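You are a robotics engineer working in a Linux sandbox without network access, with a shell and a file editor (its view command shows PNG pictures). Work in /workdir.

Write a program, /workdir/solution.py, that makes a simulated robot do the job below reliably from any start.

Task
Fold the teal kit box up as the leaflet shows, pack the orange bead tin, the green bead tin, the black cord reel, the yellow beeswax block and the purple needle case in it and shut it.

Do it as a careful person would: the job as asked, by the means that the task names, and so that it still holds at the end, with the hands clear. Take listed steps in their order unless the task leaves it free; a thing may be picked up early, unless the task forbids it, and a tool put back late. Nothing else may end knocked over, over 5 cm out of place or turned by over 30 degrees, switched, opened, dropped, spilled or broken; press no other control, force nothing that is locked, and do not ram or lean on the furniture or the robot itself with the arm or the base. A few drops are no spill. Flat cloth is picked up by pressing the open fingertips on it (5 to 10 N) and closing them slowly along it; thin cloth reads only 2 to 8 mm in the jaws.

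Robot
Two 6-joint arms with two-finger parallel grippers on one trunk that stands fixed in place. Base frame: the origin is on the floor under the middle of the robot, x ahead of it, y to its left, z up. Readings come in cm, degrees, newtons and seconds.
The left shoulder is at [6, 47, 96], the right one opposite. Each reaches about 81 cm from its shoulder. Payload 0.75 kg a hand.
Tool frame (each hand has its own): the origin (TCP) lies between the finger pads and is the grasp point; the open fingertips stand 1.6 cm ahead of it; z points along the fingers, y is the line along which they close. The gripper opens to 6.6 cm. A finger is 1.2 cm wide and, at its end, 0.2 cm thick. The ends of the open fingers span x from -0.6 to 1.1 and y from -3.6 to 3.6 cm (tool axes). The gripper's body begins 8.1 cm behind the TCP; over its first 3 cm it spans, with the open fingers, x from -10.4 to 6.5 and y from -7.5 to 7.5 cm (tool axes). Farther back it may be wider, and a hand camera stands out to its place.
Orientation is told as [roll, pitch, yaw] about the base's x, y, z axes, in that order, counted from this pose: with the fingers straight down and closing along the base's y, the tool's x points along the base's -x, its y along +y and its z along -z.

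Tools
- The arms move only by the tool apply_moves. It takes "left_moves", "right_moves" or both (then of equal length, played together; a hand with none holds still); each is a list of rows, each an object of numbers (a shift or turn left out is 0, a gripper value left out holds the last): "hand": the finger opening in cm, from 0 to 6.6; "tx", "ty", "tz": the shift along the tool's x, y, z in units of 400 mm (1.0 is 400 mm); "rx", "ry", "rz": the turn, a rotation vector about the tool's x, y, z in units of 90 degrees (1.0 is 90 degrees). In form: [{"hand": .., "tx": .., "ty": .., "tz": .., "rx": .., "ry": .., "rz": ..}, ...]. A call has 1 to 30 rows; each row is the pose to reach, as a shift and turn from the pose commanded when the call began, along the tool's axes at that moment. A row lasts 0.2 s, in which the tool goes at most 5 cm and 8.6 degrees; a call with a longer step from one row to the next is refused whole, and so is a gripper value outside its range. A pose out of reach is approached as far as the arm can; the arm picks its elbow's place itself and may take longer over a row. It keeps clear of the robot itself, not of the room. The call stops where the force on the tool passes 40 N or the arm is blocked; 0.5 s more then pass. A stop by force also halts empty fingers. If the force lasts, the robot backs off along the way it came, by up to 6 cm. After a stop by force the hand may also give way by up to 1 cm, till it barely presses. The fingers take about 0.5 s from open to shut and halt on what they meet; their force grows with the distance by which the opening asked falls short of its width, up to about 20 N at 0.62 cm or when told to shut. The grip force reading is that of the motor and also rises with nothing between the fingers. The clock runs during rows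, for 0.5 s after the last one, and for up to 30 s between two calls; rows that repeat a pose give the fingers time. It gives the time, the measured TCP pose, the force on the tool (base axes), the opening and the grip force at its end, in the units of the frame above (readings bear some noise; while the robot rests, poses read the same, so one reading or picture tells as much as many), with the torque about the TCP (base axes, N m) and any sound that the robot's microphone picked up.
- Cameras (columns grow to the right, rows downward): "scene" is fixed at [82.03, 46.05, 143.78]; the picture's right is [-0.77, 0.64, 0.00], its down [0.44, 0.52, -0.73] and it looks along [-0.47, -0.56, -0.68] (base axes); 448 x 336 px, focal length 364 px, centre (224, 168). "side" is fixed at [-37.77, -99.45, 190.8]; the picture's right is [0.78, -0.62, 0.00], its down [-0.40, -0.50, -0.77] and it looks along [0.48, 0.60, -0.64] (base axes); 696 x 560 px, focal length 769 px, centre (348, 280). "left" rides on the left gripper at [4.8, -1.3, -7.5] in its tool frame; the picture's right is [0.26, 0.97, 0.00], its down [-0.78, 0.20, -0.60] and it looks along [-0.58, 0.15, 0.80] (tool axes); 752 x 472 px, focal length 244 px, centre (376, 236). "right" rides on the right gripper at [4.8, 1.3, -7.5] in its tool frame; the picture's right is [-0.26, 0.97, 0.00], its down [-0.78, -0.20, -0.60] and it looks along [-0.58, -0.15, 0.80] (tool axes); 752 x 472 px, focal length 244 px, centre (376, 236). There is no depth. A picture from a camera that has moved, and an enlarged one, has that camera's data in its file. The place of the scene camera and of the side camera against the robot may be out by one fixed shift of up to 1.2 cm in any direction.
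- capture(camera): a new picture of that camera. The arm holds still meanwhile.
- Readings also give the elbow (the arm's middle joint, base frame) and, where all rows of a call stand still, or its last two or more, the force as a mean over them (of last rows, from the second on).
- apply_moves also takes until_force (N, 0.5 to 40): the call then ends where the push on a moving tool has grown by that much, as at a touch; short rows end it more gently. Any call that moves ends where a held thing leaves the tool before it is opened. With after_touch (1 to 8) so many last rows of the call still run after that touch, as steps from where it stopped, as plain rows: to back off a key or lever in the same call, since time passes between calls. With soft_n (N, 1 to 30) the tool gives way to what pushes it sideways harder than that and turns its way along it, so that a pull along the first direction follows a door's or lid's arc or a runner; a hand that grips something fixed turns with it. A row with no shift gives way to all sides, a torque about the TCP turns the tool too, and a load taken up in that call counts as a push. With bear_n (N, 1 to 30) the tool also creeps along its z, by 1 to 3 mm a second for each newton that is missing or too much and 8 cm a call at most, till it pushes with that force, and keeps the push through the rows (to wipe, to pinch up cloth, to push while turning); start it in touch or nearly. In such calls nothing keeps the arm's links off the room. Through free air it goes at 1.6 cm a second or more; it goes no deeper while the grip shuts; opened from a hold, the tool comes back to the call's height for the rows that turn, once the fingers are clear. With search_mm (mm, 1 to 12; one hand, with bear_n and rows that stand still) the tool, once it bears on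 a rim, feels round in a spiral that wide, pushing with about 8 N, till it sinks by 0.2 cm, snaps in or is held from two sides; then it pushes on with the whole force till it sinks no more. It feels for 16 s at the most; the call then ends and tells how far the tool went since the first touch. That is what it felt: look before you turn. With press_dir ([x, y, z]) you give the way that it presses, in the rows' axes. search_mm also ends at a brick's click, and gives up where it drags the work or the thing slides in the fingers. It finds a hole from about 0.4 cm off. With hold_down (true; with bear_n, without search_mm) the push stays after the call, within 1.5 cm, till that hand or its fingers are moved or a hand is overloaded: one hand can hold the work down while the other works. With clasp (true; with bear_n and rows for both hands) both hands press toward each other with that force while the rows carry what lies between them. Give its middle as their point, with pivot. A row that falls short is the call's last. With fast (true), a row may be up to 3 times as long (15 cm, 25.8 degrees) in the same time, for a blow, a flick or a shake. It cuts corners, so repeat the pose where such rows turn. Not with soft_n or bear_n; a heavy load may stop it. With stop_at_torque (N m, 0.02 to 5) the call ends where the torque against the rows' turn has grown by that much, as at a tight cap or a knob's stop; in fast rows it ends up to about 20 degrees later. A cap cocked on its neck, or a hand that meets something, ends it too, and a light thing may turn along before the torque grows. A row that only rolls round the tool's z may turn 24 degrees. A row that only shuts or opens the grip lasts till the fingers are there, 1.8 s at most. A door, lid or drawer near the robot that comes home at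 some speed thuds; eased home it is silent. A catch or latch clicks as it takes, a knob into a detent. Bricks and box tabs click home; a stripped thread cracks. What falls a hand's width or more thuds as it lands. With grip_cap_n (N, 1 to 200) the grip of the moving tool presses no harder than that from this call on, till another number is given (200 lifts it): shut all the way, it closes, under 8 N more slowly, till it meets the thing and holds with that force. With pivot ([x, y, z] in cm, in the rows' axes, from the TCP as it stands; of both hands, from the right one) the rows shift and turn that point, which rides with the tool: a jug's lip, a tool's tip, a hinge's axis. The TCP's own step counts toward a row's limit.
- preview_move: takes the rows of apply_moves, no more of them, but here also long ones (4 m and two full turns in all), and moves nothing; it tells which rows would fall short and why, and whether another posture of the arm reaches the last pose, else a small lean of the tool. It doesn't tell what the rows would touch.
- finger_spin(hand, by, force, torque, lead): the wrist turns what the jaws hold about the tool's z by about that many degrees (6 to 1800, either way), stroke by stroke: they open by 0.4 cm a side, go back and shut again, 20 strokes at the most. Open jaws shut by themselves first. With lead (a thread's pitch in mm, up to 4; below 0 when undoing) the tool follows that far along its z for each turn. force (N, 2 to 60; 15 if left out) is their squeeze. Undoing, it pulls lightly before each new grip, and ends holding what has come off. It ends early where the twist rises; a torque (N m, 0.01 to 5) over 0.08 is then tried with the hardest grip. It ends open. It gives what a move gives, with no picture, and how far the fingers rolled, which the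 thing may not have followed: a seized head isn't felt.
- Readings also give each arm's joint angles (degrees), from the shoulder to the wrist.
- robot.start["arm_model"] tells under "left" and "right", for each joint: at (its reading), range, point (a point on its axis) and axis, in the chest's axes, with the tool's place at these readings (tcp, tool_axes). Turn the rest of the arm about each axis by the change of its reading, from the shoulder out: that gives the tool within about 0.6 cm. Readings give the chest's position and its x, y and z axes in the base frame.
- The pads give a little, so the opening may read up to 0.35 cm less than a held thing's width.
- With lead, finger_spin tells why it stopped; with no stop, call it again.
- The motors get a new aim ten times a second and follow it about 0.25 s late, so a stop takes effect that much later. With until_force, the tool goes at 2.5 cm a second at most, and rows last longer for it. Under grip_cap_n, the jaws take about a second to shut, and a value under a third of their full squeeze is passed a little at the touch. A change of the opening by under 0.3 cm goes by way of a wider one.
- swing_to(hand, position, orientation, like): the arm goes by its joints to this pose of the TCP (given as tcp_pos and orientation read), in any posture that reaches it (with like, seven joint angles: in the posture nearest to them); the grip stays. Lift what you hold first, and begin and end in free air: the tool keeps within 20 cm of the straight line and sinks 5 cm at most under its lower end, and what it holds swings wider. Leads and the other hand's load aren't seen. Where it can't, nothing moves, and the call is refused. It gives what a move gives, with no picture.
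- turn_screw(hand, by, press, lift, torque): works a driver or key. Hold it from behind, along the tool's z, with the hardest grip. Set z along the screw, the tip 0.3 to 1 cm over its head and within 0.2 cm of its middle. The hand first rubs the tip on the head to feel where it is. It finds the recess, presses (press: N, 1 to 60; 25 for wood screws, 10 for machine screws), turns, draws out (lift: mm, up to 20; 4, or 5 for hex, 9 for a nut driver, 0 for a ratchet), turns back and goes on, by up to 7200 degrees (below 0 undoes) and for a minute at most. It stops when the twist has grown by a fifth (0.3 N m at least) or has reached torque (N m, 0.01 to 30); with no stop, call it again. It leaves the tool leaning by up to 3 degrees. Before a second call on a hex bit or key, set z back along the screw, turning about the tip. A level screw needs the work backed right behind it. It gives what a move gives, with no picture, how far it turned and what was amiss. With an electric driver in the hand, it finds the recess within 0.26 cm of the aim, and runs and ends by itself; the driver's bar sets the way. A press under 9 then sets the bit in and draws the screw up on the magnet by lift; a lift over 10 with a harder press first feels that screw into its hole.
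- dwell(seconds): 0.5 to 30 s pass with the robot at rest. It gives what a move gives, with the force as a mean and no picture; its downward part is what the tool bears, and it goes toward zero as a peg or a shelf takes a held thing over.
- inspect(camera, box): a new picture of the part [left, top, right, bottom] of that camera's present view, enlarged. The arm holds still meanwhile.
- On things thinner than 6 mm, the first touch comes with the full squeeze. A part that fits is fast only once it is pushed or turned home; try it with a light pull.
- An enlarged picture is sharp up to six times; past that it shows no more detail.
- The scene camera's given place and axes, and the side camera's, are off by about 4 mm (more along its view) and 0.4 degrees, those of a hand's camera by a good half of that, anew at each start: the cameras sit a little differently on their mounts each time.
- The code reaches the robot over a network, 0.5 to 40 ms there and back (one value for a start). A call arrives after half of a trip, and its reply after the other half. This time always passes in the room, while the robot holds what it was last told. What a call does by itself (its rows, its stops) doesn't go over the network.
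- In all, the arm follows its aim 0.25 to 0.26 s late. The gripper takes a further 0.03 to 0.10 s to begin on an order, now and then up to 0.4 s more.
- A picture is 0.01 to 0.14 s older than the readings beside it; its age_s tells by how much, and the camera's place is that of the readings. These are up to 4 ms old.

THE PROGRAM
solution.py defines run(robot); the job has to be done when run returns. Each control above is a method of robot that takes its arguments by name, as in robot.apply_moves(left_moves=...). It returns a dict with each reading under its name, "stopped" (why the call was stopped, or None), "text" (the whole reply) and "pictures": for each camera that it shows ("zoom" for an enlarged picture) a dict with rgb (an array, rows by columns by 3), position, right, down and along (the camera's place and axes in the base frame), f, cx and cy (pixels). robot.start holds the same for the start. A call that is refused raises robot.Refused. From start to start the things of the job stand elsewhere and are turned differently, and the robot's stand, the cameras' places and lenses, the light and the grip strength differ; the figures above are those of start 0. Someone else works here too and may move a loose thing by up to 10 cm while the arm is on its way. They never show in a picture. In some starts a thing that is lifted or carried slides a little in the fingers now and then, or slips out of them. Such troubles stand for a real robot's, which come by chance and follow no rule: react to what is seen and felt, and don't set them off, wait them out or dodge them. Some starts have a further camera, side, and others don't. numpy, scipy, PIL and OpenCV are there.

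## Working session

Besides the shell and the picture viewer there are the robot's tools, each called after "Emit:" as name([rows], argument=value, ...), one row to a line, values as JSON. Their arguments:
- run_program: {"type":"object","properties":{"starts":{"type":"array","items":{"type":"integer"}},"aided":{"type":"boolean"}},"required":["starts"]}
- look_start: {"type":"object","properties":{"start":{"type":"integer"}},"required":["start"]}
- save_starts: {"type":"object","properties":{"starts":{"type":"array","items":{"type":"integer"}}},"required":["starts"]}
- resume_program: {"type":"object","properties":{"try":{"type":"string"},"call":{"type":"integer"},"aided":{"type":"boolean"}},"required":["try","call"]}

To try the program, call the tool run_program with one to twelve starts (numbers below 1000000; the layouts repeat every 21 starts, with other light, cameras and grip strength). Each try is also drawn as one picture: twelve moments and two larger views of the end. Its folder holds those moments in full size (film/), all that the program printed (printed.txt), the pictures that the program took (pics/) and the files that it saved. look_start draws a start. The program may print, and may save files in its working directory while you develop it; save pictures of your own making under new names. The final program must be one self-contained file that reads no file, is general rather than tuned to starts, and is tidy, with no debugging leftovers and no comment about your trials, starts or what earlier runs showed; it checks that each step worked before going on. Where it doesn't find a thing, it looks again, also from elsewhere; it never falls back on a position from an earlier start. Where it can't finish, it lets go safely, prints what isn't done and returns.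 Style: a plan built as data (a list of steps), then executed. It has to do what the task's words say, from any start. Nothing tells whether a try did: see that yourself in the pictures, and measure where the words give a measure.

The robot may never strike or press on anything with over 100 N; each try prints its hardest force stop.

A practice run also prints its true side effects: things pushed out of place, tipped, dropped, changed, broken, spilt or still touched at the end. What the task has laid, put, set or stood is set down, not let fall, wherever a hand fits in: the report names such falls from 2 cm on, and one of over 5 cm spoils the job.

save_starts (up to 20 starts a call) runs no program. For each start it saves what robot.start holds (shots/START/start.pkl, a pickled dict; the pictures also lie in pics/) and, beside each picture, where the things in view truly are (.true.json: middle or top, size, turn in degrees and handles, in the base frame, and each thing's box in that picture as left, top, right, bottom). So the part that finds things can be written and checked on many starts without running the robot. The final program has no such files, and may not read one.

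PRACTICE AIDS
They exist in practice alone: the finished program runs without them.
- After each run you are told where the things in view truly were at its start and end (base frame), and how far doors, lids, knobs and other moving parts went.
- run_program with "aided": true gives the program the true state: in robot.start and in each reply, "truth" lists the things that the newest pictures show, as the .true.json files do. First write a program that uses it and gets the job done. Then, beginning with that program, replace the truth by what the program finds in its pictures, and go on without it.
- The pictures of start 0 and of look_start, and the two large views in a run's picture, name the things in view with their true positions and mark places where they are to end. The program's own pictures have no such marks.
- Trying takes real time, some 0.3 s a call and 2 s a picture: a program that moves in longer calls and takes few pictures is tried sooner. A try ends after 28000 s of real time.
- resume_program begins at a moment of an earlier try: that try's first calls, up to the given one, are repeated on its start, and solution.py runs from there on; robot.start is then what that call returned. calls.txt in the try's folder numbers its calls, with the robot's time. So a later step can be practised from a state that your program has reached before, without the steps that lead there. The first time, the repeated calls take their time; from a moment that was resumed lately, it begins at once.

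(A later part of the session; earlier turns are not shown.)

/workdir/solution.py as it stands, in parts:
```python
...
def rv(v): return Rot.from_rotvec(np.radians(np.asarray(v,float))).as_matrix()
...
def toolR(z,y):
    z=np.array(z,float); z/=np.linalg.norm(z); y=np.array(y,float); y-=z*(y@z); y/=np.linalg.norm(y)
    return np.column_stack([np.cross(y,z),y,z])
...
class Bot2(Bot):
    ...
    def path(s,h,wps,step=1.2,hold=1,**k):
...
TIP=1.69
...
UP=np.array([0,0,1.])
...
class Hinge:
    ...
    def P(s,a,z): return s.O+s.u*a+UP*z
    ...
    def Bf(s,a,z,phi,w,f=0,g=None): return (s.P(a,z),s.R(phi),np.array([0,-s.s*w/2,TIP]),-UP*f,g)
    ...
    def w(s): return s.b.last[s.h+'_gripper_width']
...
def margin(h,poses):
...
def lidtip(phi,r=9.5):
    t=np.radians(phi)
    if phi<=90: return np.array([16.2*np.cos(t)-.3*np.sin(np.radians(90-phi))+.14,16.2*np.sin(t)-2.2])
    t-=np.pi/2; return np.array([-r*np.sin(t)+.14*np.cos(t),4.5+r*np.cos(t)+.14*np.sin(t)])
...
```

```bash
cd /workdir && cat dev/prim.py dev/p2.py
```

```text
zA=lambda phi:.28+.2*np.sin(np.radians(max(phi,0)))
LASTT={}
def frame(b):
    LASTT.update(truth(b.last)); return boxframe(LASTT)
def now(b,name):
    LASTT.update(truth(b.last)); return LASTT.get(name,{}).get('now',0.)
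def goto(b,h,w):
    p,R,tv=w[:3]; b.jump(h,p-R@tv,R)
    if hasattr(b,'F'): b.F[h]=np.zeros(3)
def drag(b,h,at,c1,yaw1,press=7):
    c,B=frame(b); B1=rv([0,0,yaw1]); c1=np.array([*c1,74.]); P=c+B@[*at,0]; P1=c1+B1@[*at,0]; turn=B1@B.T
    cands=[B@toolR(-UP,[np.cos(a),np.sin(a),0]) for a in np.arange(4)*np.pi/2]
    R=min(cands,key=lambda R:max(abs(ik(h,P+UP*2,R)[5]),abs(ik(h,P1+UP*2,turn@R)[5])))
    tv=np.array([0,0,TIP]); goto(b,h,(P+UP*8,R,tv))
    b.drive(h,[(P+UP*1.5,R,tv,None,5),(P+UP*.5,R,tv,None,None),(P+UP*.28,R,tv,-UP*press,None),(P1+UP*.28,turn@R,tv,-UP*press,None)],hold=1,step=2)
    b.drive(h,[(P1+UP*.4,turn@R,tv,None,None),(P1+UP*9,turn@R,tv,None,None)]); b.cap(h); print('drag',c1,yaw1,angs(b.last))
def ratchet(b,H,L,name,a=-1.2,press=8,top=22,goal=35,t0=-3):
    h=H.h; w=min(6.6,L-a+.45)
    goto(b,h,H.A(a,8,t0,w)); b.cap(h)
    b.drive(h,[H.A(a,1.5,t0,w,g=w),H.A(a,.5,t0,w),H.A(a,.28,t0,w,press)],hold=1); out=[]
    wc=w-.6
    for k in range(6):
        b.drive(h,[H.A(a,.28,t0,wc,press,0)],hold=2,grip_cap_n=9); w1=H.w()
        out.append('[%.0f F%.0f w%.2f'%(now(b,name),b.last[h+'_contact_force'][2],w1))
        if k==0: w0=w1
        if now(b,name)>goal: break
        b.drive(h,[H.A(a,zA(f),f,w1,press,w1-.36) for f in np.arange(t0,top+1,2.5)],grip_cap_n=200)
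        out.append('%.0f g%.0f w%.2f]'%(now(b,name),b.last[h+'_gripper_force'],H.w()))
        wo=min(6.6,w1+.5)
        b.drive(h,[H.A(a,zA(top),top,wo,press,wo)]*2+[H.A(a,.28,t0,wo,press)],ang=7)
        wc=min(w1,L*np.cos(np.radians(now(b,name)))-a)
    print(name,*out)
    b.drive(h,[H.A(a,.28,0,w1+.6,press,w1+.6),H.A(a,.5,0,w1+.6),H.A(a,6,0,w1+.6)],grip_cap_n=200); H.st('up')
def held(H,th,s,w,g=None,f=0):
    t=np.radians(th); return (H.P(s*np.cos(t),.14+s*np.sin(t)),H.R(th-90),np.array([0,0,TIP]),-UP*f,g)
def upright(b,H,name,th0=70,over=106,s=1.5):
    h=H.h
    b.drive(h,[held(H,th0,6.5,5.6,5.6),held(H,th0,s,5.6)],hold=1); H.st('around')
    b.drive(h,[held(H,th0,s,0,0)],hold=2); H.st('grip')
    b.drive(h,[held(H,over,s,0)],hold=1,ang=4); H.st('over')
    b.drive(h,[held(H,over,s,0,3.0),held(H,92,s,0),held(H,92,7,0)]); H.st('up')
def fold(b,h,O,u,L,name,**k):
    c,B=frame(b); H=Hinge(b,h,c+B@O,B@u); ratchet(b,H,L,name,**k)
    c,B=frame(b); H.O=c+B@O
    if now(b,name)>25: upright(b,H,name)
import re
VERB=[]
def blockpts(xs,ys,zs): return [(x,y,z) for x in xs for y in ys for z in zs]
BODY=np.array(blockpts((-2.7,1.9),(-7.6,0,7.6),(-7.1,-9.9))+blockpts((4,6.6),(-3.3,3.3),(-6.8,-9.3))+blockpts((-11.9,-8),(-2.7,2.7),(-9.2,-13.6))+blockpts((-4.3,2.5),(-3,3),(-14,-18,-23)))
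QLO=np.radians([-170,-100,5,-172,-102,-172]); QHI=np.radians([170,67,175,172,123,172])
def margin(h,poses):
    m=9.; q0=None; why=''
    for P,R,tv,*_ in poses:
        p=P-R@tv; q=ik(h,p,R,q0)
        if q is None: return -99,'reach'
        if q0 is not None and abs(q-q0).max()>2.5: return -50,'wrap'
        q0=q; X=p+BODY@R.T
        c={'joint':np.degrees(min((q-QLO).min(),(QHI-q).min()))/5,'reach':59-np.linalg.norm(p-R[:,2]*HAND-shoulder(h)),'platform':np.maximum(X[:,0]-20.5,X[:,2]-83.5).min(),'leaflet':np.maximum(65+(X[:,2]-74)*.3-X[:,0],X[:,1]-22).min(),'mat':np.maximum(np.maximum(38-X[:,0],37-X[:,1]),X[:,2]-83).min()}
        k=min(c,key=c.get)
        if c[k]<m: m,why=c[k],k
    return m,why
def flip(H,fn):
    out=[]
    for s in (1,-1): H.s=s; out.append((*margin(H.h,fn()),s))
    m,why,H.s=max(out); print('flip',[(round(a,1),w) for a,w,_ in out])
    if m<-2: raise RuntimeError('no room')
def resync(b,h): b.cmd[h]=b.pose(h); b.qd[h]=b.qm(h); b.des[h]=b.true(h); b.dir[h]*=0; b.F[h]=np.zeros(3)
def bear(b,h,wps,n,hold=0,chunk=10,goon=False,**k):
    out=[(P-R@tv,R,g) for P,R,tv,_,g in wps]; out+=[out[-1]]*hold
    while out:
        p0,Ra=b.des[h]; pc,Rc=b.cmd[h]; off=pc-p0; D=Rc@Ra.T
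        ps,out=out[:chunk],out[chunk:]
        rows=b.rows(h,[(p+off,D@R,g) for p,R,g in ps])
        r=b.note(b.r.apply_moves(**{h+'_moves':rows},bear_n=n,press_dir=f1(Rc.T@-UP,3),hold_down=True,**k),'bear')
        b.cmd[h]=(ps[-1][0]+off,D@ps[-1][1]); b.des[h]=ps[-1][:2]
        if VERB: VERB[0]()
        if r['stopped']:
            print('STOPPED',r['stopped'][:70]); resync(b,h); m=re.search(r'row (\d+)',r['stopped'])
            if not(goon and m and 'held' in r['stopped']): break
            i=int(m[1])-1; b.des[h]=ps[max(0,i-1)][:2]; out=ps[max(i,1):]+out
    return r
def rel(b,h,wps,**k):
    p0,Ra=b.des[h]; pc,Rc=b.cmd[h]; off=pc-p0; D=Rc@Ra.T
    r=b.play(h,[(P-R@tv+off,D@R,g) for P,R,tv,_,g in wps],**k); P,R,tv=wps[-1][:3]; b.des[h]=(P-R@tv,R)
    if r['stopped']: resync(b,h)
    return r
def edge(L,th): t=np.radians(th); return np.array([L*np.cos(t)+.14*np.sin(t),.14+L*np.sin(t)-.14*np.cos(t)])
def tips(H):
    b,h=H.b,H.h; p,R=b.true(h); w=H.w(); M=np.array([H.u,UP])
    return M@(p+R@[0,H.s*w/2,TIP]-H.O),M@(p+R@[0,-H.s*w/2,TIP]-H.O)
def grip(H): return H.b.last[H.h+'_gripper_force']
def logged(b,H,names,f):
    log=[]; VERB[:]=[lambda:log.append('%s(w%.2f g%.0f)'%('/'.join('%.0f'%now(b,n) for n in names),H.w(),grip(H)))]
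    r=f(); VERB[:]=[]; print(names[0],*log); return r
def leave(b,h,wide=6.6,up=8,slow=False):
    p,R=b.des[h]; w=b.last[h+'_gripper_width']; z=np.zeros(3)
    rel(b,h,[(p+UP*t*2,R,z,0,w+(wide-w)*t) for t in(.25,.5,.75,1)]+[(p+UP*(2+(up-2)*t),R,z,0,wide) for t in(.33,.67,1)])
def crack(b,h,O,u,L,names,tops=(17,30),N=26,G=15,Y=.3,w=6.3,dwell=0,over=0):
    c,B=frame(b); H=Hinge(b,h,c+B@O,B@u); t0=-4.5; L=edge(L,sum(now(b,n) for n in names))[0]; x=L+.5
    flip(H,lambda:[H.A(x-w,z,t,w) for z in(0,8) for t in (-4,15,max(tops))])
    goto(b,h,H.Bf(x+over,8,t0,w)); b.drive(h,[H.Bf(x+over,5,t0,w,g=w),H.Bf(x,1.,t0,w)]); b.drive(h,[H.Bf(x,.15,t0,w)],hold=1,step=.4)
    bear(b,h,[H.Bf(x,0,t0,w)],2,hold=2)
    for k in range(4):
        d=tips(H)[1][0]-(L-.1)
        if d<.1: break
        d=min(d+.7,1.4) if k==0 else .5
        bear(b,h,[H.Bf(x-d*t,0,t0,w) for t in(.3,.6,1)],2,hold=2); x-=d
    f=-2.3; a=x-w; H.st('slid')
    bear(b,h,[H.Bf(x,0,t,w) for t in (-3.7,-3,-2.6)]+[H.A(a,.3,f,w)],10,hold=1)
    bear(b,h,[H.A(a,.3,f,w)],N,hold=3)
    for n,top in enumerate(tops):
        order=H.w()-(G/33 if n==0 else .62)
        for k in range(4):
            bear(b,h,[H.A(a,.3,f,w,g=order)],N,hold=2); H.st('tight')
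            if grip(H)>G-4: break
            order-=max(.31,(G-grip(H))/33); f+=.3
        w=H.w()
        r=logged(b,H,names,lambda:bear(b,h,[H.A(a,zA(t),t,w-.6*(max(t,0)/32)**2) for t in np.arange(f+1.5,top+.1,1.5)],N,hold=1,chunk=7))
        if n+1==len(tops) or r['stopped']: break
        f=-1.8; wo=min(6.6,w+.3); bear(b,h,[H.A(a,zA(t),t,wo,g=wo) for t in np.linspace(top,f,int(top/5)+2)],N,hold=1,goon=True); H.st('back')
    if dwell: b.note(b.r.dwell(seconds=dwell),'dwell'); H.st('dwelt')
    leave(b,h); H.st('up')
def roll(b,h,O,u,L,names,top=140,dwell=0,th0=48):
    c,B=frame(b); H=Hinge(b,h,c+B@O,B@u); e=edge(L,sum(now(b,n) for n in names)); f=th0-90; w=3.4
    zb=max(.35,e[1]-1.9); x=e[0]-(e[1]-zb)/np.tan(np.radians(th0-5))-.2
    flip(H,lambda:[H.Bf(x+3,6,f,w),H.Bf(e[0]+1,0,f,w)]+[held(H,t,2.5,0) for t in(48,70,90,115,top)])
    goto(b,h,H.Bf(x+3,6,f,w)); b.drive(h,[H.Bf(e[0]+1.2,1.2+zb,f,w,g=w)]); b.drive(h,[H.Bf(e[0]+.6,zb,f,w),H.Bf(x,zb,f,w)],hold=1,step=.4); H.st('scoop')
    s=max(2.2,min(L-1.1,x+.1)); b.drive(h,[H.Bf(x,zb,f,w,g=0)],hold=2); H.st('grip')
    if H.w()>.1:
        b.drive(h,[held(H,th0,s,0),held(H,top,s,0)],hold=1,ang=6); H.st('over')
        if dwell: b.note(b.r.dwell(seconds=dwell),'dwell')
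        b.drive(h,[held(H,88,s,0),held(H,88,s,0,3),held(H,88,9,0)],ang=7); H.st('free')
    else: b.drive(h,[H.Bf(x+3,6,f,w,g=w)])
def carry(b,h,sx,c1,yaw1):
    c,B=frame(b); H=Hinge(b,h,c+B@[sx*8.65,0,0],B@[sx,0,0]); B1=rv([0,0,yaw1]); H1=Hinge(b,h,np.array([*c1,74.])+B1@[sx*8.65,0,0],B1@[sx,0,0])
    H.s=H1.s=min((1,-1),key=lambda s:max(abs(ik(h,K.O+UP*4,toolR(-UP,-K.u*s))[5]) for K in (H,H1)))
    goto(b,h,held(H,90,9,0)); b.drive(h,[held(H,84,7,0,4),held(H,84,2.8,0)],hold=1); b.drive(h,[held(H,84,2.8,0,0)],hold=2); H.st('grip')
    b.drive(h,[held(H,90,3,0),held(H1,90,3,0)],hold=2,ang=7); b.drive(h,[held(H1,88,2.8,0,3),held(H1,88,2.8,0),held(H1,88,9,0)]); H1.st('carried'); b.cap(h)
def ear(b,h,sx,sy,N=14,A=(2.0,-3.0),dwell=0):
    name=('left' if sx<0 else 'right')+(' front' if sy<0 else ' back')+' ear'
    c,B=frame(b); O=c+B@[sx*8.65,sy*6.1,0]; I=B@[-sx,0,0]; Fw=B@[0,sy,0]; A=np.array(A); PA=O+I*A[0]+Fw*A[1]
    path=np.array([(-2.1,2.1),(-1.1,2.75),(.3,3.2),(1.9,2.9),(3.2,1.3),(3.6,-.6),(3.2,-1.9),A+(.55,.3)])
    t=np.r_[0,np.cumsum(np.linalg.norm(np.diff(path,axis=0),axis=1))]; tt=np.linspace(0,t[-1],200); Bs=np.c_[np.interp(tt,t,path[:,0]),np.interp(tt,t,path[:,1])]-A
    ws=np.minimum(6.6,np.linalg.norm(Bs,axis=1)); an=np.unwrap(np.arctan2(Bs[:,1],Bs[:,0])); keep=[0]
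    lean=np.interp(range(200),[0,50,170,199],[-18,-18,12,12]); phi=np.interp(range(200),[0,120,199],[9,10,3])
    for i in range(200):
        if np.hypot(np.degrees(an[i]-an[keep[-1]]),lean[i]-lean[keep[-1]])>5 or abs(ws[i]-ws[keep[-1]])>.45 or i==199: keep.append(i)
    def pose(i,s,z=.3,g=None):
        u=I*np.cos(an[i])+Fw*np.sin(an[i]); lat=I*np.sin(an[i])-Fw*np.cos(an[i])
        R=rv(np.cross(u,UP)*phi[i])@rv(np.cross(UP,lat)*lean[i])@toolR(-UP,-u*s); return (PA+UP*(z+.6*abs(np.sin(np.radians(lean[i])))),R,np.array([0,s*ws[i]/2,TIP]),None,g)
    def cost(s):
        q=np.array([ik(h,PA+UP*2,pose(i,s)[1])[5] for i in keep]); return np.abs(np.unwrap(q)).max()
    H=Hinge(b,h,O,I); flip(H,lambda:[pose(i,H.s) for i in keep]); s=H.s
    goto(b,h,pose(0,s,8)); b.drive(h,[pose(0,s,6,6.6),pose(0,s,1.5),pose(0,s)],hold=1); bear(b,h,[pose(0,s)],N,hold=3); H.st('down')
    g=6.6; rows=[]
    for i in keep[1:]:
        if abs(ws[i]-g)>.3: g=ws[i]
        rows.append(pose(i,s,.3,g))
    logged(b,H,[name,name.split()[0]+' side'],lambda:bear(b,h,rows,N,hold=2,goon=True,chunk=6))
    if dwell: b.note(b.r.dwell(seconds=dwell),'dwell')
    back=[i for i in keep if ws[i]>3.6][-1]
    rel(b,h,[pose(i,s,.3+2.5*(k+1)/len(keep[keep.index(back):]),ws[i]) for k,i in enumerate(keep[keep.index(back):][::-1])]+[pose(back,s,z) for z in(4.5,7,9)]); H.st('up')

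def run(robot):
    b=Bot2(robot,DQ9); b.F={h:np.zeros(3) for h in SIDE}; b.cap('side'); frame(b); b.cap('scene'); frame(b); b.cap('left')
    try: main(b,'left')
    finally: b.save()
def view(b,P=None,rad=15,cam='scene'):
    if cam not in b.r.start['pictures']: b.r.start['pictures'][cam]=b.cap(cam)['pictures'][cam]
    b.zoom(cam,frame(b)[0] if P is None else P,rad)

def lever(b,h,O,u,a,path,names,N=18,dwell=0,f0=-3):
    """A pinned at a; path: (tilt, opening) pairs"""
    c,B=frame(b); H=Hinge(b,h,c+B@O,B@u); w=6.6
    flip(H,lambda:[H.A(a,9,f0,w),H.A(a,0,f0,w)]+[H.A(a,.3,*p) for p in path])
    goto(b,h,H.A(a,10,f0,w)); b.drive(h,[H.A(a,1.5,f0,w,g=w)]); b.drive(h,[H.A(a,.5,f0,w)],hold=1,step=.5); bear(b,h,[H.A(a,.3,f0,w)],N,hold=3); H.st('down')
    rows=[]; g=w; p0=np.array([f0,w])
    for p in path:
        n=int(max(abs(p[0]-p0[0])/2.5,abs(p[1]-p0[1])/.16,1))
        for t in np.arange(1,n+1)/n:
            f,o=p0+(p-p0)*t
            if abs(o-g)>.305: g=o
            rows.append(H.A(a,zA(f),f,o,g=g))
        p0=np.array(p)
    logged(b,H,names,lambda:bear(b,h,rows,N,hold=1,chunk=4,goon=True)); H.st('end')
    if dwell: b.note(b.r.dwell(seconds=dwell),'dwell')
    f=path[-1][0]; bear(b,h,[H.A(a,zA(t),t,o,g=o) for t,o in zip(np.linspace(f,f*.4,6),np.linspace(g+.4,6.6,6))],N,goon=True)
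    leave(b,h,up=10); H.st('up')
def outer(chain,th):
    """outer corner of the free edge, and the last panel's direction"""
    p=np.array([0,.14]); t=0
    for L,share in chain: t+=np.radians(th*share); d=np.array([np.cos(t),np.sin(t)]); p=p+L*d
    return p+.14*np.array([d[1],-d[0]]),d
def strokepath(chain,a,rest,goal,cap=40,squeeze=.25,inset=1.2):
    A=np.array([a,.35]); E,_=outer(chain,rest); f=-2.; v=E-A; d0=v@[np.sin(np.radians(2)),1]; out=[]
    for th in np.arange(rest,goal+1,2.):
        E,d=outer(chain,th); v=E-A
        if th<cap+85:
            f=min(cap,np.degrees(np.arctan2(v[1],v[0])-np.arcsin(min(1,d0/np.linalg.norm(v))))) if f<cap else cap
            t=np.radians(f); w=v@[np.cos(t),np.sin(t)]-.087*(v@[-np.sin(t),np.cos(t)])
        else:
            v=E-d*inset-A; f=np.clip(np.degrees(np.arctan2(v[1],v[0])),5,cap); t=np.radians(f); n=np.array([d[1],-d[0]]); w=((E-A)@n)/(n@[np.cos(t),np.sin(t)])
        out.append((f,max(0,w-squeeze)))
    return out
def stroke(b,h,O,u,chain,names,goal,amax=9,N=22,dwell=0,cap=40,rest=None,**k):
    if rest is None: rest=sum(now(b,n) for n in names)-2
    a=max(outer(chain,rest)[0][0]-6.35,-amax); path=strokepath(chain,a,rest,goal,cap,**k)
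    c,B=frame(b); H=Hinge(b,h,c+B@O,B@u); w=6.6; f0=-2
    flip(H,lambda:[H.A(a,9,f0,w),H.A(a,0,f0,w)]+[H.A(a,.3,*p) for p in path[::4]])
    goto(b,h,H.A(a,10,f0,w)); b.drive(h,[H.A(a,1.5,f0,w,g=w)]); b.drive(h,[H.A(a,.5,f0,w)],hold=1,step=.5); bear(b,h,[H.A(a,.3,f0,w)],N,hold=4); H.st('down a=%.1f'%a)
    g=w; rows=[]; p0=(f0,w)
    for f,o in path:
        n=int(np.ceil(max(abs(f-p0[0])/2.5,abs(o-p0[1])/.2,.1)))
        for t in np.arange(1,n+1)/n:
            ff,oo=p0[0]+(f-p0[0])*t,p0[1]+(o-p0[1])*t
            if g-oo>.15: g=max(0,min(g-.31,oo))
            rows.append(H.A(a,zA(ff),ff,oo+.2,g=g))
        p0=(f,o)
    logged(b,H,names,lambda:bear(b,h,rows,N,hold=2,chunk=6,goon=True)); H.st('end')
    if dwell: b.note(b.r.dwell(seconds=dwell),'dwell')
    o=np.linspace(g+.5,6.6,int((6.6-g)/.5)+3); bear(b,h,[H.A(a,zA(t),t,x,g=min(x,6.6)) for t,x in zip(np.linspace(f,min(f,12),len(o)),o)],N,goon=True,chunk=30)
    leave(b,h,up=10); H.st('up')
TOP=[(.65,.7),(4.15,.3)]
def strokepath(chain,a,rest,goal,cap=42,squeeze=.25,inset=1.2):
    A=np.array([a,.35]); E,_=outer(chain,rest); v=E-A; d0=v@[np.sin(np.radians(2)),1]; out=[]
    for th in np.arange(rest,goal+1,2.):
        E,d=outer(chain,th); v=E-A; f=np.degrees(np.arctan2(v[1],v[0])-np.arcsin(min(1,d0/np.linalg.norm(v))))
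        f=min(cap,max(f,np.interp(th,[rest,115],[-2,cap])))
        if th>115: f=np.clip(np.degrees(np.arctan2(*(v-d*inset)[::-1])),5,cap)
        t=np.radians(f); e=np.array([np.cos(t),np.sin(t)]); n=np.array([d[1],-d[0]]); w=v@e-.087*(v@[-e[1],e[0]])
        if th>f+70: w=max(w,(v@n)/(n@e))
        out.append((f,max(0,w-squeeze)))
    return out
def pinch(b,h,O,u,chain,names,top=140,dwell=0,th0=None,deep=2.2):
    rest=sum(now(b,n) for n in names); c,B=frame(b); H=Hinge(b,h,c+B@O,B@u); e,_=outer(chain,rest)
    th0=th0 or min(90,max(68,rest+35)); f=th0-90; w=4.; t0=np.radians(th0)
    zb=max(.3,e[1]-deep*np.sin(t0)); d=(e[1]-zb)/np.sin(t0); x=e[0]-(e[1]-zb)/np.tan(t0-np.radians(5))-.2
    def at(th,lag,g=None):
        E,_=outer(chain,th-lag); t=np.radians(th); P=E-d*np.array([np.cos(t),np.sin(t)])+[0,.2]
        return H.Bf(P[0],P[1],th-90,.3+d*np.tan(np.radians(lag)),g=g)
    flip(H,lambda:[H.Bf(x+2,8,f,w),H.Bf(e[0]+1,0,f,w)]+[at(t,0) for t in np.linspace(th0,top,5)])
    goto(b,h,H.Bf(e[0]+2,e[1]+6,f,w)); b.drive(h,[H.Bf(e[0]+1,1.2+zb,f,w,g=w)]); b.drive(h,[H.Bf(e[0]+.6,zb,f,w),H.Bf(x,zb,f,w)],hold=1,step=.4); H.st('scoop d=%.1f'%d)
    wc=.3+d*np.tan(np.radians(th0-rest)); b.drive(h,[H.Bf(x,zb,f,(w+wc)/2,g=(w+wc)/2),H.Bf(x,zb,f,wc,g=wc),H.Bf(x,zb+.2,f,wc,g=0)],hold=1); H.st('grip')
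    lag=lambda:min(th0-rest,np.degrees(np.arctan(max(0,H.w()-.3)/d)))
    for th in np.linspace(th0,top,4):
        if H.w()<.1: break
        b.drive(h,[at(th,lag()*.7)],ang=6); H.st('%.0f'%th)
    if dwell: b.note(b.r.dwell(seconds=dwell),'dwell')
    end=max(th0,.58*top); t=np.radians(end); p=at(end,0); b.drive(h,[p,at(end,0,3.5),(p[0]+(H.u*np.cos(t)+UP*np.sin(t))*5+UP*2,*p[1:])],ang=7); H.st('free')
def defl(b,h,P,R,tv,F):
    q=ik(h,P-R@tv,R,b.qd[h]); _,_,O,Z=chain(h,q); tau=np.array([Z[j]@np.cross(P-O[j],F) for j in range(6)])/100
    return fk(h,q-b.dq[h]-sag(h,q)+tau/KJ)
def defl2(b,h,P,R,tv,F,F1):
    p,Q=defl(b,h,P,R,tv,F); p1,Q1=defl(b,h,P,R,tv,F1)
    return p+UP*((p1+Q1@tv)[2]-(p+Q@tv)[2]),Q
def bear(b,h,wps,n,hold=0,chunk=10,goon=False,pull=np.zeros(3),**k):
    out=list(wps)+[wps[-1]]*hold; F1=-UP*n+pull
    while out:
        p0,Ra=b.des[h]; pc,Rc=b.cmd[h]; tv0=getattr(b,'tv',out[0][2]); F0=b.F[h]
        pd,Rd=defl2(b,h,p0+Ra@tv0,Ra,tv0,F0,F1); off=pc-pd; D=Rc@Rd.T
        ps,out=out[:chunk],out[chunk:]; qs=[]
        for i,(P,R,tv,_,g) in enumerate(ps):
            F=F0+(F1-F0)*min(1,(i+1)/min(3,len(ps))); p,Rq=defl2(b,h,P,R,tv,F,F1); qs.append((p+off,D@Rq,g))
        opt=dict(bear_n=n,press_dir=f1(Rc.T@-UP,3),hold_down=True) if n else {}
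        r=b.note(b.r.apply_moves(**{h+'_moves':b.rows(h,qs)},**opt,**k),'bear')
        b.cmd[h]=qs[-1][:2]; b.des[h]=(P-R@tv,R); b.tv=tv; b.F[h]=F1; b.qd[h]=ik(h,*b.des[h],b.qd[h])
        if VERB: VERB[0]()
        if r['stopped']:
            print('STOPPED',r['stopped'][:70]); resync(b,h); m=re.search(r'row (\d+)',r['stopped'])
            if not(goon and m and 'held' in r['stopped']): break
            i=int(m[1])-1; P,R,tv=ps[max(0,i-1)][:3]; b.des[h]=(P-R@tv,R); out=ps[max(i,1):]+out
    return r
def leave(b,h,wide=6.6,up=8,slow=False):
    p,R=b.des[h]; w=b.last[h+'_gripper_width']; tv=b.tv; p=p+R@tv
    bear(b,h,[(p+UP*t*2,R,tv,0,w+(wide-w)*t) for t in(.25,.5,.75,1)]+[(p+UP*(2+(up-2)*t),R,tv,0,wide) for t in(.33,.67,1)],0)
def stroke(b,h,O,u,chain,names,goal,amax=9,N=22,dwell=0,cap=40,rest=None,over=0,pull=3,**k):
    if rest is None: rest=sum(now(b,n) for n in names)-2
    a=max(outer(chain,rest)[0][0]-6.35,-amax); path=strokepath(chain,a,rest,goal,cap,**k)
    c,B=frame(b); H=Hinge(b,h,c+B@O,B@u); w=6.6; f0=-2; pull=-H.u*pull
    flip(H,lambda:[H.A(a,9,f0,w),H.A(a,0,f0,w)]+[H.A(a,.3,*p) for p in path[::4]])
    goto(b,h,H.A(a+over,10,f0,w)); b.drive(h,[H.A(a+over,5,f0,w,g=w),H.A(a,1.5,f0,w)]); b.drive(h,[H.A(a,.5,f0,w)],hold=1,step=.5); bear(b,h,[H.A(a,.3,f0,w)],N,hold=4); H.st('down a=%.1f'%a)
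    g=w; log=[]; i=0
    while i<len(path):
        am=tips(H)[0][0]; real=strokepath(chain,am,rest,goal,cap,**k); rows=[]
        for j in range(i,min(len(path),i+5)):
            f=path[j][0]; o=np.interp(f,*np.array(real).T) if f<min(cap,real[-1][0])-.1 else real[j][1]
            if g-o>.15: g=max(0,min(g-.31,o))
            rows.append(H.A(a,zA(f),f,o+.2,g=g))
        i+=5; r=bear(b,h,rows,N,goon=True,pull=pull); log.append('%s(a%.2f w%.2f/%.2f g%.0f)'%('/'.join('%.0f'%now(b,n) for n in names),tips(H)[0][0],H.w(),g,grip(H)))
    print(*log); H.st('end')
    if dwell: b.note(b.r.dwell(seconds=dwell),'dwell')
    o=np.linspace(g+.5,6.6,int((6.6-g)/.5)+4); bear(b,h,[H.A(a,zA(t),t,x,g=min(x,6.6)) for t,x in zip(np.linspace(f,min(f,12),len(o)),o)],N,goon=True,chunk=30)
    leave(b,h,up=10); H.st('up')
def wallpt(a1,a2,a3,r,off=.14):
    t=np.radians(np.cumsum([a1,a2,a3])); D=np.c_[np.cos(t),np.sin(t)]
    return np.array([0,.14])+np.array([4.3,.65,r])@D+off*np.array([D[2,1],-D[2,0]])
def rollover(b,h,top=140,r=2.7,F=8,drag=1.):
    c,B=frame(b); H=Hinge(b,h,c+B@[0,-6.4,0],B@[0,-1,0]); A0=np.array([now(b,n) for n in('front wall','wall top','inner wall')]); th=A0.sum()
    A1=A0+(top-th)*np.array([.35,.55,.1]); A2=A0+(174-th)*np.array([.42,.5,.08]); f=th-90; Z=np.array([0,0,TIP])
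    mid=lambda A,r,g=None,F=0:(H.P(*wallpt(*A,r,0)),H.R(A.sum()-90),Z,-UP*F,g)
    flip(H,lambda:[mid(A0,9),mid(A0,r),mid(A1,r),H.A(0,1.5,0,1)])
    goto(b,h,mid(A0,9)); b.drive(h,[mid(A0,7,3.5),mid(A0,r)],hold=1); b.drive(h,[mid(A0,r,0)],hold=2); H.st('grip')
    b.drive(h,[mid(A1,r,F=2)],hold=1); H.st('turned'); P=wallpt(*A1,r); P2=wallpt(*A2,r)-[drag*.6,0]; f=top-90
    b.drive(h,[H.Bf(*P,f,.6,4,.6),H.Bf(*P,f-4,1.4,5,1.4),H.Bf(*(P*.8+P2*.2),f-12,2.4,5,2.4),H.Bf(*(P*.6+P2*.4),f-22,2.8,6,2.8)]); H.st('opened')
    b.drive(h,[H.Bf(*P2,3,2.8,F)],hold=1); H.st('level')
    b.drive(h,[H.Bf(*P2,3,w,F,w) for w in(2.1,1.4,.7,0)],hold=1); H.st('shut')
    b.drive(h,[H.A(*P2,5,w,F,w) for w in np.arange(.6,4.9,.6)],hold=1); H.st('swapped')
    for a3,w in((20,4.2),(35,3.5),(50,2.9),(65,2.1),(80,1.3)):
        P=wallpt(90,90,a3,r)-[drag,0]; b.drive(h,[H.A(*P,0,w,F*np.cos(np.radians(a3))+2,w)],hold=1,step=.5); H.st('down%d'%a3)
    b.drive(h,[H.A(*(wallpt(90,90,90,r)-[drag,0]),0,.9,2,0)],hold=3); H.st('squeeze'); print(b.last['text'][-300:])
    b.drive(h,[H.A(*(wallpt(90,90,90,r)-[drag,0]),0,.9,0,4)],hold=1); b.drive(h,[H.A(-1.8,10,0,.9)]); H.st('up')
def rollover(b,h,top=143,r=2.3,F=8,drag=1.5):
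    c,B=frame(b); H=Hinge(b,h,c+B@[0,-6.4,0],B@[0,-1,0]); A0=np.array([now(b,n) for n in('front wall','wall top','inner wall')]); th=A0.sum()
    A1=A0+(top-th)*np.array([.3,.6,.1]); A2=np.array([84,86,10]); Z=np.array([0,0,TIP])
    mid=lambda A,r,g=None,F=0:(H.P(*wallpt(*A,r,0)),H.R(A.sum()-90),Z,-UP*F,g)
    flip(H,lambda:[mid(A0,9),mid(A0,r),mid(A1,r),H.A(0,1.5,0,1)])
    goto(b,h,mid(A0,9)); b.drive(h,[mid(A0,7,3.5),mid(A0,r)],hold=1); b.drive(h,[mid(A0,r,0)],hold=2); H.st('grip')
    b.drive(h,[mid(A1,r,F=2)],hold=1); H.st('turned'); P=wallpt(*A1,r); P2=wallpt(*A2,r)-[drag,0]; f=top-90
    L=lambda t:P+(P2-P)*[t,t*t]
    b.drive(h,[H.Bf(*L(.1),f,.6,3,.6),H.Bf(*L(.2),f-4,1.4,4,1.4),H.Bf(*L(.35),f-12,2.4,4,2.4),H.Bf(*L(.5),f-22,2.8,5,2.8)]); H.st('opened')
    b.drive(h,[H.Bf(*L(.75),10,2.8,6)]); H.st('more')
    b.drive(h,[H.Bf(*P2,-12,2.8,F)],hold=1); H.st('level')
    b.drive(h,[H.Bf(*P2,-12,w,F,w) for w in(2.1,1.4,.7,0)],hold=1); H.st('shut')
    b.drive(h,[H.A(*P2,30,0,F)]); H.st('rolled'); b.drive(h,[H.A(*P2,30,w,F,w) for w in np.arange(.4,5.3,.6)],hold=1); H.st('swapped')
    for a3,w in((20,4.6),(35,3.9),(50,3.1),(65,2.2),(80,1.3)):
        P=wallpt(90,90,a3,r)-[drag,0]; b.drive(h,[H.A(*P,10 if a3==20 else 0,w,F*np.cos(np.radians(a3))+1,w)],hold=1,step=.5); H.st('down%d'%a3)
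    b.drive(h,[H.A(*(wallpt(90,90,90,r)-[drag,0]),0,.9,2,0)],hold=3); H.st('squeeze')
    b.drive(h,[H.A(*(wallpt(90,90,90,r)-[drag,0]),0,.9,0,4)],hold=1); b.drive(h,[H.A(-1.8,10,0,.9)]); H.st('up')
def carry(b,h,at,u,path):
    c,B=frame(b); Hs=[Hinge(b,h,c+B@at,B@u,flip=False)]+[Hinge(b,h,np.array([x,y,74.])+rv([0,0,yaw])@at,rv([0,0,yaw])@u,flip=False) for x,y,yaw in path]
    def poses(s):
        for K in Hs: K.s=s
        return [held(K,90,3,0) for K in Hs]
    s=max((1,-1),key=lambda s:margin(h,poses(s))[0]); print('carry',margin(h,poses(s))); H,H1=Hs[0],Hs[-1]
    goto(b,h,held(H,90,9,0)); b.drive(h,[held(H,90,7,0,3),held(H,90,2.8,0)],hold=1); b.drive(h,[held(H,90,2.8,0,0)],hold=2); H.st('grip')
    b.drive(h,poses(s),hold=2,ang=7); b.drive(h,[held(H1,90,2.8,0,3),held(H1,90,2.8,0),held(H1,90,9,0)]); H1.st('carried'); b.cap(h); print(angs(b.last))
bear0=bear
def bear(b,h,wps,n,**k):
    out=[]; p0,Ra=b.des[h]
    for P,R,tv,F,g in wps:
        P0=p0+Ra@tv; w=Rot.from_matrix(Ra.T@R).as_rotvec(); m=int(max(1,np.ceil(np.degrees(np.linalg.norm(w))/6.5),np.ceil(np.linalg.norm(P-P0)/3.2)))
        out+=[(P0+(P-P0)*i/m,Ra@Rot.from_rotvec(w*i/m).as_matrix(),tv,F,g) for i in range(1,m+1)]; p0,Ra=P-R@tv,R
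    return bear0(b,h,out,n,**k)
def pin(b,lean=22,F=12):
    c,B=frame(b); h='right'; Z=np.array([0,0,TIP]); z=B@[0,np.sin(np.radians(lean)),-np.cos(np.radians(lean))]
    R=max((toolR(z,B@[s,0,0]) for s in(1,-1)),key=lambda R:R[2,0]); P=c+B@[-8.65,-2.7,2.4]
    print('pin',margin(h,[(P-z*9,R,Z),(P,R,Z)]),f1(np.degrees(ik(h,P-R@Z,R)),0))
    goto(b,h,(P-z*7+UP*3,R,Z)); b.drive(h,[(P-z*5,R,Z,None,3),(P,R,Z,None,3)],hold=1); b.drive(h,[(P,R,Z,None,0)],hold=2); b.drive(h,[(P,R,Z,-UP*F,0)],hold=1)
    print('pinned',b.last['right_gripper_width'],b.last['right_contact_force'],angs(b.last)); b.pinned=(P,R,Z,z)
def unpin(b):
    P,R,Z,z=b.pinned; h='right'
    b.drive(h,[(P,R,Z,None,0),(P,R,Z,None,1.4),(P,R,Z,None,1.4),(P-z*4,R,Z,None,None),(P-z*5-z*[1,1,0]*30,R,Z,None,None)]); print('unpinned',angs(b.last))
def lidtip(phi,r=9.5):
    t=np.radians(phi)
    if phi<=90: return np.array([16.2*np.cos(t)-.3*np.sin(np.radians(90-phi))+.14,16.2*np.sin(t)-2.2])
    t-=np.pi/2; return np.array([-r*np.sin(t)+.14*np.cos(t),4.5+r*np.cos(t)+.14*np.sin(t)])
def ear2(b,h,sx,sy,N=14,A=(1.7,-4.0),dwell=15):
    name=('left' if sx<0 else 'right')+(' front' if sy<0 else ' back')+' ear'
    c,B=frame(b); O=c+B@[sx*8.65,sy*6.1,0]; I=B@[-sx,0,0]; Fw=B@[0,sy,0]; A=np.array(A); PA=O+I*A[0]+Fw*A[1]
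    path=np.array([(3.3,2.2),(3.7,.6),(3.7,-1),(3.2,-2.6),A+(.5,.25)])
    t=np.r_[0,np.cumsum(np.linalg.norm(np.diff(path,axis=0),axis=1))]; tt=np.linspace(0,t[-1],200); Bs=np.c_[np.interp(tt,t,path[:,0]),np.interp(tt,t,path[:,1])]-A
    ws=np.minimum(6.6,np.linalg.norm(Bs,axis=1)); an=np.unwrap(np.arctan2(Bs[:,1],Bs[:,0])); keep=[0]
    lean=np.interp(range(200),[0,199],[12,20]); phi=np.interp(range(200),[0,150,199],[10,8,-4])
    for i in range(200):
        if np.hypot(np.degrees(an[i]-an[keep[-1]]),lean[i]-lean[keep[-1]])>5 or abs(ws[i]-ws[keep[-1]])>.45 or i==199: keep.append(i)
    def pose(i,s,z=.3,g=None):
        u=I*np.cos(an[i])+Fw*np.sin(an[i]); lat=I*np.sin(an[i])-Fw*np.cos(an[i])
        R=rv(np.cross(u,UP)*phi[i])@rv(np.cross(UP,lat)*lean[i])@toolR(-UP,-u*s); return (PA+UP*(z+.6*abs(np.sin(np.radians(lean[i])))),R,np.array([0,s*ws[i]/2,TIP]),None,g)
    H=Hinge(b,h,O,I); flip(H,lambda:[pose(i,H.s) for i in keep]); s=H.s
    goto(b,h,pose(0,s,8)); b.drive(h,[pose(0,s,6,6.6),pose(0,s,1.5),pose(0,s)],hold=1); bear(b,h,[pose(0,s)],N,hold=3); H.st('down')
    g=6.6; rows=[]
    for i in keep[1:]:
        if abs(ws[i]-g)>.3: g=ws[i]
        rows.append(pose(i,s,.3,g))
    logged(b,H,[name,name.split()[0]+' side'],lambda:bear(b,h,rows,N,hold=2,goon=True,chunk=6))
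    if dwell: b.note(b.r.dwell(seconds=dwell),'dwell')
    bear(b,h,[pose(i,s,.3,ws[i]) for i in keep[::-1]],N,goon=True,chunk=30); leave(b,h); H.st('up'); b.cap(h)
def hold(b,lean=42,F=16,x=-1.5,w=3.5):
    c,B=frame(b); h='right'; Z=np.array([-.6,0,TIP]); z=B@[0,np.sin(np.radians(lean)),-np.cos(np.radians(lean))]
    R=max((toolR(z,B@[s,0,0]) for s in(1,-1)),key=lambda R:R[2,0]); P=c+B@[x,-5.85,4.6]
    print('hold',margin(h,[(P+UP*4,R,Z),(P,R,Z)]),f1(np.degrees(ik(h,P-R@Z,R)),0))
    goto(b,h,(P-z*3+UP*3,R,Z)); b.drive(h,[(P+UP*1.5,R,Z,None,w)]); b.drive(h,[(P+UP*.3,R,Z,None,w)],step=.4,hold=1); b.drive(h,[(P,R,Z,-UP*F,w)],hold=2)
    b.pinned=(P,R,Z,z); held_at(b)
def held_at(b):
    c,B=frame(b); p,R=b.true('right'); print('  right tip',f1(B.T@(p+R@b.pinned[2]-c)),b.last['right_contact_force'],angs(b.last))
def unhold(b):
    P,R,Z,z=b.pinned; h='right'
    b.drive(h,[(P+UP*.6,R,Z,None,None),(P+UP*1.5-z*[1,1,0]*8,R,Z,None,None),(P+UP*4-z*[1,1,0]*22,R,Z,None,None)]); print('unpinned',angs(b.last))
def hold(b,lean=42,F=16,at=(-1.5,-5.85,4.6),w=3.5):
    c,B=frame(b); h='right'; Z=np.array([-.6,0,TIP]); z=B@[0,np.sin(np.radians(lean)),-np.cos(np.radians(lean))]
    R=max((toolR(z,B@[s,0,0]) for s in(1,-1)),key=lambda R:R[2,0]); P=c+B@at
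    print('hold',margin(h,[(P+UP*4,R,Z),(P,R,Z)]),f1(np.degrees(ik(h,P-R@Z,R)),0))
    goto(b,h,(P-z*3+UP*(7.6-at[2]),R,Z)); b.drive(h,[(P+UP*1.5,R,Z,None,w)]); b.drive(h,[(P+UP*.3,R,Z,None,w)],step=.4,hold=1); b.drive(h,[(P,R,Z,-UP*F,w)],hold=2)
    b.pinned=(P,R,Z,z); held_at(b)
def unhold(b):
    P,R,Z,z=b.pinned; h='right'; up=UP*(78.6-P[2])
    b.drive(h,[(P+UP*.6,R,Z,None,None),(P+UP*.6+up-z*[1,1,0]*up[2],R,Z,None,None),(P+UP*1.5+up-z*[1,1,0]*8,R,Z,None,None),(P+UP*4+up-z*[1,1,0]*22,R,Z,None,None)]); print('unpinned',angs(b.last))
OFF={'left':np.zeros(3),'right':np.zeros(3)}
def servo(b,h,wps,n=3,tol=.12,**k):
    sh=lambda w:(w[0]+OFF[h],*w[1:])
    b.drive(h,[sh(w) for w in wps],hold=1,**k); w=wps[-1]
    for i in range(n):
        p,R=b.true(h); e=w[0]-(p+R@w[2])
        if np.linalg.norm(e)<tol: break
        OFF[h]=np.clip(OFF[h]+.8*e,-1.5,1.5); b.drive(h,[sh(w)],hold=1)
```

Emit:
resume_program(try="062_start9", call=642, aided=true)

```text
start 9: the program crashed; ended at 1206 s after 7 calls; force stops 0; side effects: kit box roll is still touched; picture: runs/063_start9/film.png
truly, at the start (base frame, cm): teal kit box middle [37.9, 7.4, 74.1], turned -82.0 degrees; orange bead tin middle [39.0, -19.6, 75.0], turned 92.0 degrees; teal kit box inside top [38.1, 7.4, 74.3], turned -82.0 degrees; green bead tin middle [28.4, -14.0, 75.0], turned 93.0 degrees; black cord reel middle [47.0, -20.6, 75.1], turned -157.0 degrees; yellow beeswax block middle [52.5, -11.2, 74.9], turned -32.0 degrees; purple needle case middle [38.1, -11.8, 74.8], turned -72.0 degrees; teal kit box front wall middle [29.4, 6.2, 74.1], turned to -0.0 degrees (shut 90.0, open 0.0); teal kit box wall top middle [27.0, 5.8, 74.1], turned to -0.0 degrees (shut 90.0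, open 0.0); teal kit box right side middle [39.4, -3.4, 74.1], turned to 0.0 degrees (shut 90.0, open 0.0); teal kit box inner wall middle [24.5, 5.5, 74.1], turned to 0.0 degrees (shut 90.0, open 0.0); teal kit box right front ear middle [30.7, -4.5, 74.1], turned to -0.0 degrees (shut 90.0, open 0.0); teal kit box back wall middle [46.4, 8.5, 74.1], turned to -0.0 degrees (shut 90.0, open 0.0); teal kit box left side middle [36.4, 18.1, 74.1], turned to 0.0 degrees (shut 90.0, open 0.0); teal kit box left front ear middle [27.7, 16.8, 74.1], turned to -0.0 degrees (shut 90.0, open 0.0); teal kit box right back ear middle [47.8, -2.2, 74.1], turned to 0.0 degrees (shut 90.0, open 0.0)
truly, at the end (base frame, cm): teal kit box middle [40.7, 8.2, 74.2], turned 16.0 degrees; orange bead tin middle [39.0, -19.6, 75.0], turned 92.0 degrees; teal kit box inside top [40.7, 8.4, 74.3], turned 16.0 degrees; green bead tin middle [28.4, -14.0, 75.0], turned 93.0 degrees; black cord reel middle [47.0, -20.6, 75.1], turned -157.0 degrees; yellow beeswax block middle [52.5, -11.2, 74.9], turned -32.0 degrees; purple needle case middle [37.1, -14.1, 74.8], turned -39.0 degrees; teal kit box right front ear middle [48.1, 4.1, 76.3], turned to 89.5 degrees (shut 90.0, open 0.0); teal kit box wall top middle [42.4, 2.4, 78.4], turned to 95.2 degrees (shut 90.0, open 0.0); teal kit box front wall middle [42.5, 2.1, 76.3], turned to 89.3 degrees (shut 90.0, open 0.0); teal kit box inner wall middle [42.3, 2.7, 76.3], turned to 83.8 degrees (shut 90.0, open 0.0); teal kit box right side middle [49.0, 10.7, 76.3], turned to 89.8 degrees (shut 90.0, open 0.0); teal kit box lid flap middle [34.7, 28.8, 82.6], turned to 53.0 degrees (shut 90.0, open 0.0); teal kit box right back ear middle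 [44.9, 16.0, 76.3], turned to 85.2 degrees (shut 90.0, open 0.0); teal kit box lid middle [36.3, 23.3, 78.5], turned to -0.4 degrees (shut 90.0, open 0.0); teal kit box left side middle [32.4, 5.8, 76.3], turned to 89.8 degrees (shut 90.0, open 0.0)
truly, parts that move: teal kit box front wall turns from 90 (shut) to 0 (open) degrees: -0 at the start, -0 to 89.8 on the way, 89.3 at the end; teal kit box wall top turns from 90 (shut) to 0 (open) degrees: -0 at the start, -0 to 95.2 on the way, 95.2 at the end; teal kit box right side turns from 90 (shut) to 0 (open) degrees: 0 at the start, 0 to 89.8 on the way, 89.8 at the end; teal kit box inner wall turns from 90 (shut) to 0 (open) degrees: 0 at the start, 0 to 83.9 on the way, 83.8 at the end; teal kit box right front ear turns from 90 (shut) to 0 (open) degrees: -0 at the start, -0 to 89.5 on the way, 89.5 at the end; teal kit box back wall turns from 90 (shut) to 0 (open) degrees: -0 at the start, -0 to -0 on the way, -0 at the end; teal kit box left side turns from 90 (shut) to 0 (open) degrees: 0 at the start, 0 to 89.8 on the way, 89.8 at the end; teal kit box left front ear turns from 90 (shut) to 0 (open) degrees: -0 at the start, -0 to -0 on the way, -0 at the end
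hold (np.float64(0.5688607988755181), 'joint') [37.0, 64.0, 48.0, 58.0, 61.0, 83.0]
  right tip [4.22, -5.65, 4.2] [-5.1, -4.2, 21.3] FL53 | [40.7, 8.2, 74.2] y16.0 t0
flip [(-99, 'reach'), (-99, 'reach')]
Traceback (most recent call last):
  File "solution.py", line 346, in run
    try: main(b,'left')
         ~~~~^^^^^^^^^^
  File "solution.py", line 598, in main
    flip(H,lambda:[push(p) for p in range(14,140,20)]+[ridge(48,55),ridge(60,80),ridge(77,104)])
    ~~~~^^^^^^^^^^^^^^^^^^^^^^^^^^^^^^^^^^^^^^^^^^^^^^^^^^^^^^^^^^^^^^^^^^^^^^^^^^^^^^^^^^^^^^^^
  File "solution.py", line 246, in flip
    if m<-2: raise RuntimeError('no room')
             ^^^^^^^^^^^^^^^^^^^^^^^^^^^^^
RuntimeError: no room
```

```bash
cd /workdir && cat mk.sh && cat > /tmp/f3.py <<'EOF'
import sys; sys.path.insert(0,'/workdir')
exec(open('/workdir/solution.py').read())
class D: pass
def test(x,y,yaw):
    c=np.array([x,y,74.]); B=rv([0,0,yaw]); H=Hinge(None,'left',c+B@[-1.5,6.4,0],B@[0,1,0],flip=False); S=2.3
    def push(phi,dx=0,dz=0):
        t=np.radians(phi); x,zz=lidtip(phi,11.8-S) if phi>90 else (16.25*np.cos(t)-.1,16.2*np.sin(t)-np.interp(phi,[15,75],[4.,S]))
        return H.Bf(x+dx,max(.6,zz)+dz,np.interp(phi,[100,130],[0,-24]),6.4,g=6.4)
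    def ridge(lam,fl,sq=0,F=0,s=S):
        d=lambda a:np.array([np.cos(np.radians(a)),np.sin(np.radians(a))]); K=np.array([0,4.5])+11.8*d(90+lam)
        Bp=K-s*d(90+lam)+.14*d(lam); A=K+s*d(90+lam+fl)+.14*d(lam+fl); w=np.linalg.norm(A-Bp)
        return (H.P(*(A+Bp)/2),H.R(lam+fl/2-90),np.array([0,0,TIP]),-UP*F,w-sq)
    ms=[]
    for H.s in(1,-1): ms.append(margin('left',[push(p) for p in range(14,140,20)]+[ridge(48,55),ridge(60,80),ridge(77,104)]))
    lean=52; Z=np.array([-.6,0,TIP]); z=B@[0,np.sin(np.radians(lean)),-np.cos(np.radians(lean))]
    R=max((toolR(z,B@[s,0,0]) for s in(1,-1)),key=lambda R:R[2,0]); P=c+B@[4.5,-6.4,4.6]
    return min(max(ms),margin('right',[(P+UP*4,R,Z),(P,R,Z)]))
for yaw in(-45,-30,-15,0,16,30):
    print('yaw',yaw)
    for y in range(8,25,3): print(y,' '.join('%5.1f%s'%(max(-9,m),w[:1]) for m,w in(test(x,y,yaw) for x in range(30,46,3))))
EOF
python3 /tmp/f3.py
```

```text
#!/bin/bash
cd /workdir; cat dev/lib0.py dev/kin.py dev/mot0.py dev/mot1.py dev/prim.py dev/p2.py "$@" > solution.py; python3 -m py_compile solution.py; date
yaw -45
8  -4.7p  -4.2p  -1.2p   1.8p   2.6j   0.8l
11  -4.7p  -4.2p  -1.2p   1.8p   3.5j   0.8l
14  -4.7p  -4.2p  -1.2p   1.6m   1.6m   0.8l
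17  -4.7p  -4.2p  -1.2p   0.1m   0.1m   0.1m
20  -4.7p  -4.2p  -1.2p   0.1m   0.1m   0.1m
23  -4.7p  -4.2p  -1.2p   0.1m   0.1m   0.1m
yaw -30
8  -1.6p  -1.3j   0.7j   0.8r  -0.5r  -9.0w
11  -1.6p  -0.7j  -0.2j   1.4m   1.4m   0.8r
14  -1.6p   0.4m  -1.6j   0.1m   0.1m   0.1m
17  -1.6p   0.1m   0.1m  -9.0w   0.1m   0.1m
20  -1.6p   0.1m   0.1m  -0.9j   0.1m   0.1m
23  -1.6p   0.1m   0.1m   0.1m  -1.1j   0.1m
yaw -15
8   0.5r  -0.5r  -9.0r  -9.0r  -9.0r  -9.0r
11   0.8m   0.7m   0.4m  -0.2r  -9.0r  -9.0r
14   0.8m   0.4m   0.4m   0.2m   0.1m  -0.6r
17   0.4m   0.4m   0.4m   0.1m   0.1m   0.1m
20   0.4m   0.4m   0.4m   0.1m   0.1m   0.1m
23   0.4m   0.4m   0.4m   0.1m   0.1m  -1.2j
yaw 0
8  -9.0r  -9.0r  -9.0r  -9.0r  -9.0r  -9.0r
11   0.8r  -0.4r  -9.0r  -9.0r  -9.0r  -9.0r
14   2.0p   1.9j   0.8m  -0.6r  -9.0r  -9.0r
17   2.0p   2.5m   0.8m   0.4m   0.2r  -9.0r
20   2.0p   2.2j   0.8m   0.4j  -1.3j  -9.0r
23   1.4p   1.0j   0.0j  -1.7j  -9.0r  -9.0r
yaw 16
8  -9.0r  -9.0r  -9.0r  -9.0r  -9.0r  -9.0r
11  -1.0r  -9.0r  -9.0r  -9.0r  -9.0r  -9.0r
14  -0.1p   0.2r  -1.5j  -9.0r  -9.0r  -9.0r
17  -0.1p   0.7j  -0.7j  -9.0r  -9.0r  -9.0r
20  -0.1p  -1.0j  -9.0r  -9.0r  -9.0r  -9.0r
23  -1.7j  -9.0r  -9.0r  -9.0r  -9.0r  -9.0r
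yaw 30
8  -9.0r  -9.0r  -9.0r  -9.0r  -9.0r  -9.0r
11  -9.0r  -9.0r  -9.0r  -9.0r  -9.0r  -9.0r
14  -0.2j  -9.0r  -9.0r  -9.0r  -9.0r  -9.0r
17  -9.0r  -9.0r  -9.0r  -9.0r  -9.0r  -9.0r
20  -9.0r  -9.0r  -9.0r  -9.0r  -9.0r  -9.0r
23  -9.0r  -9.0r  -9.0r  -9.0r  -9.0r  -9.0r
```

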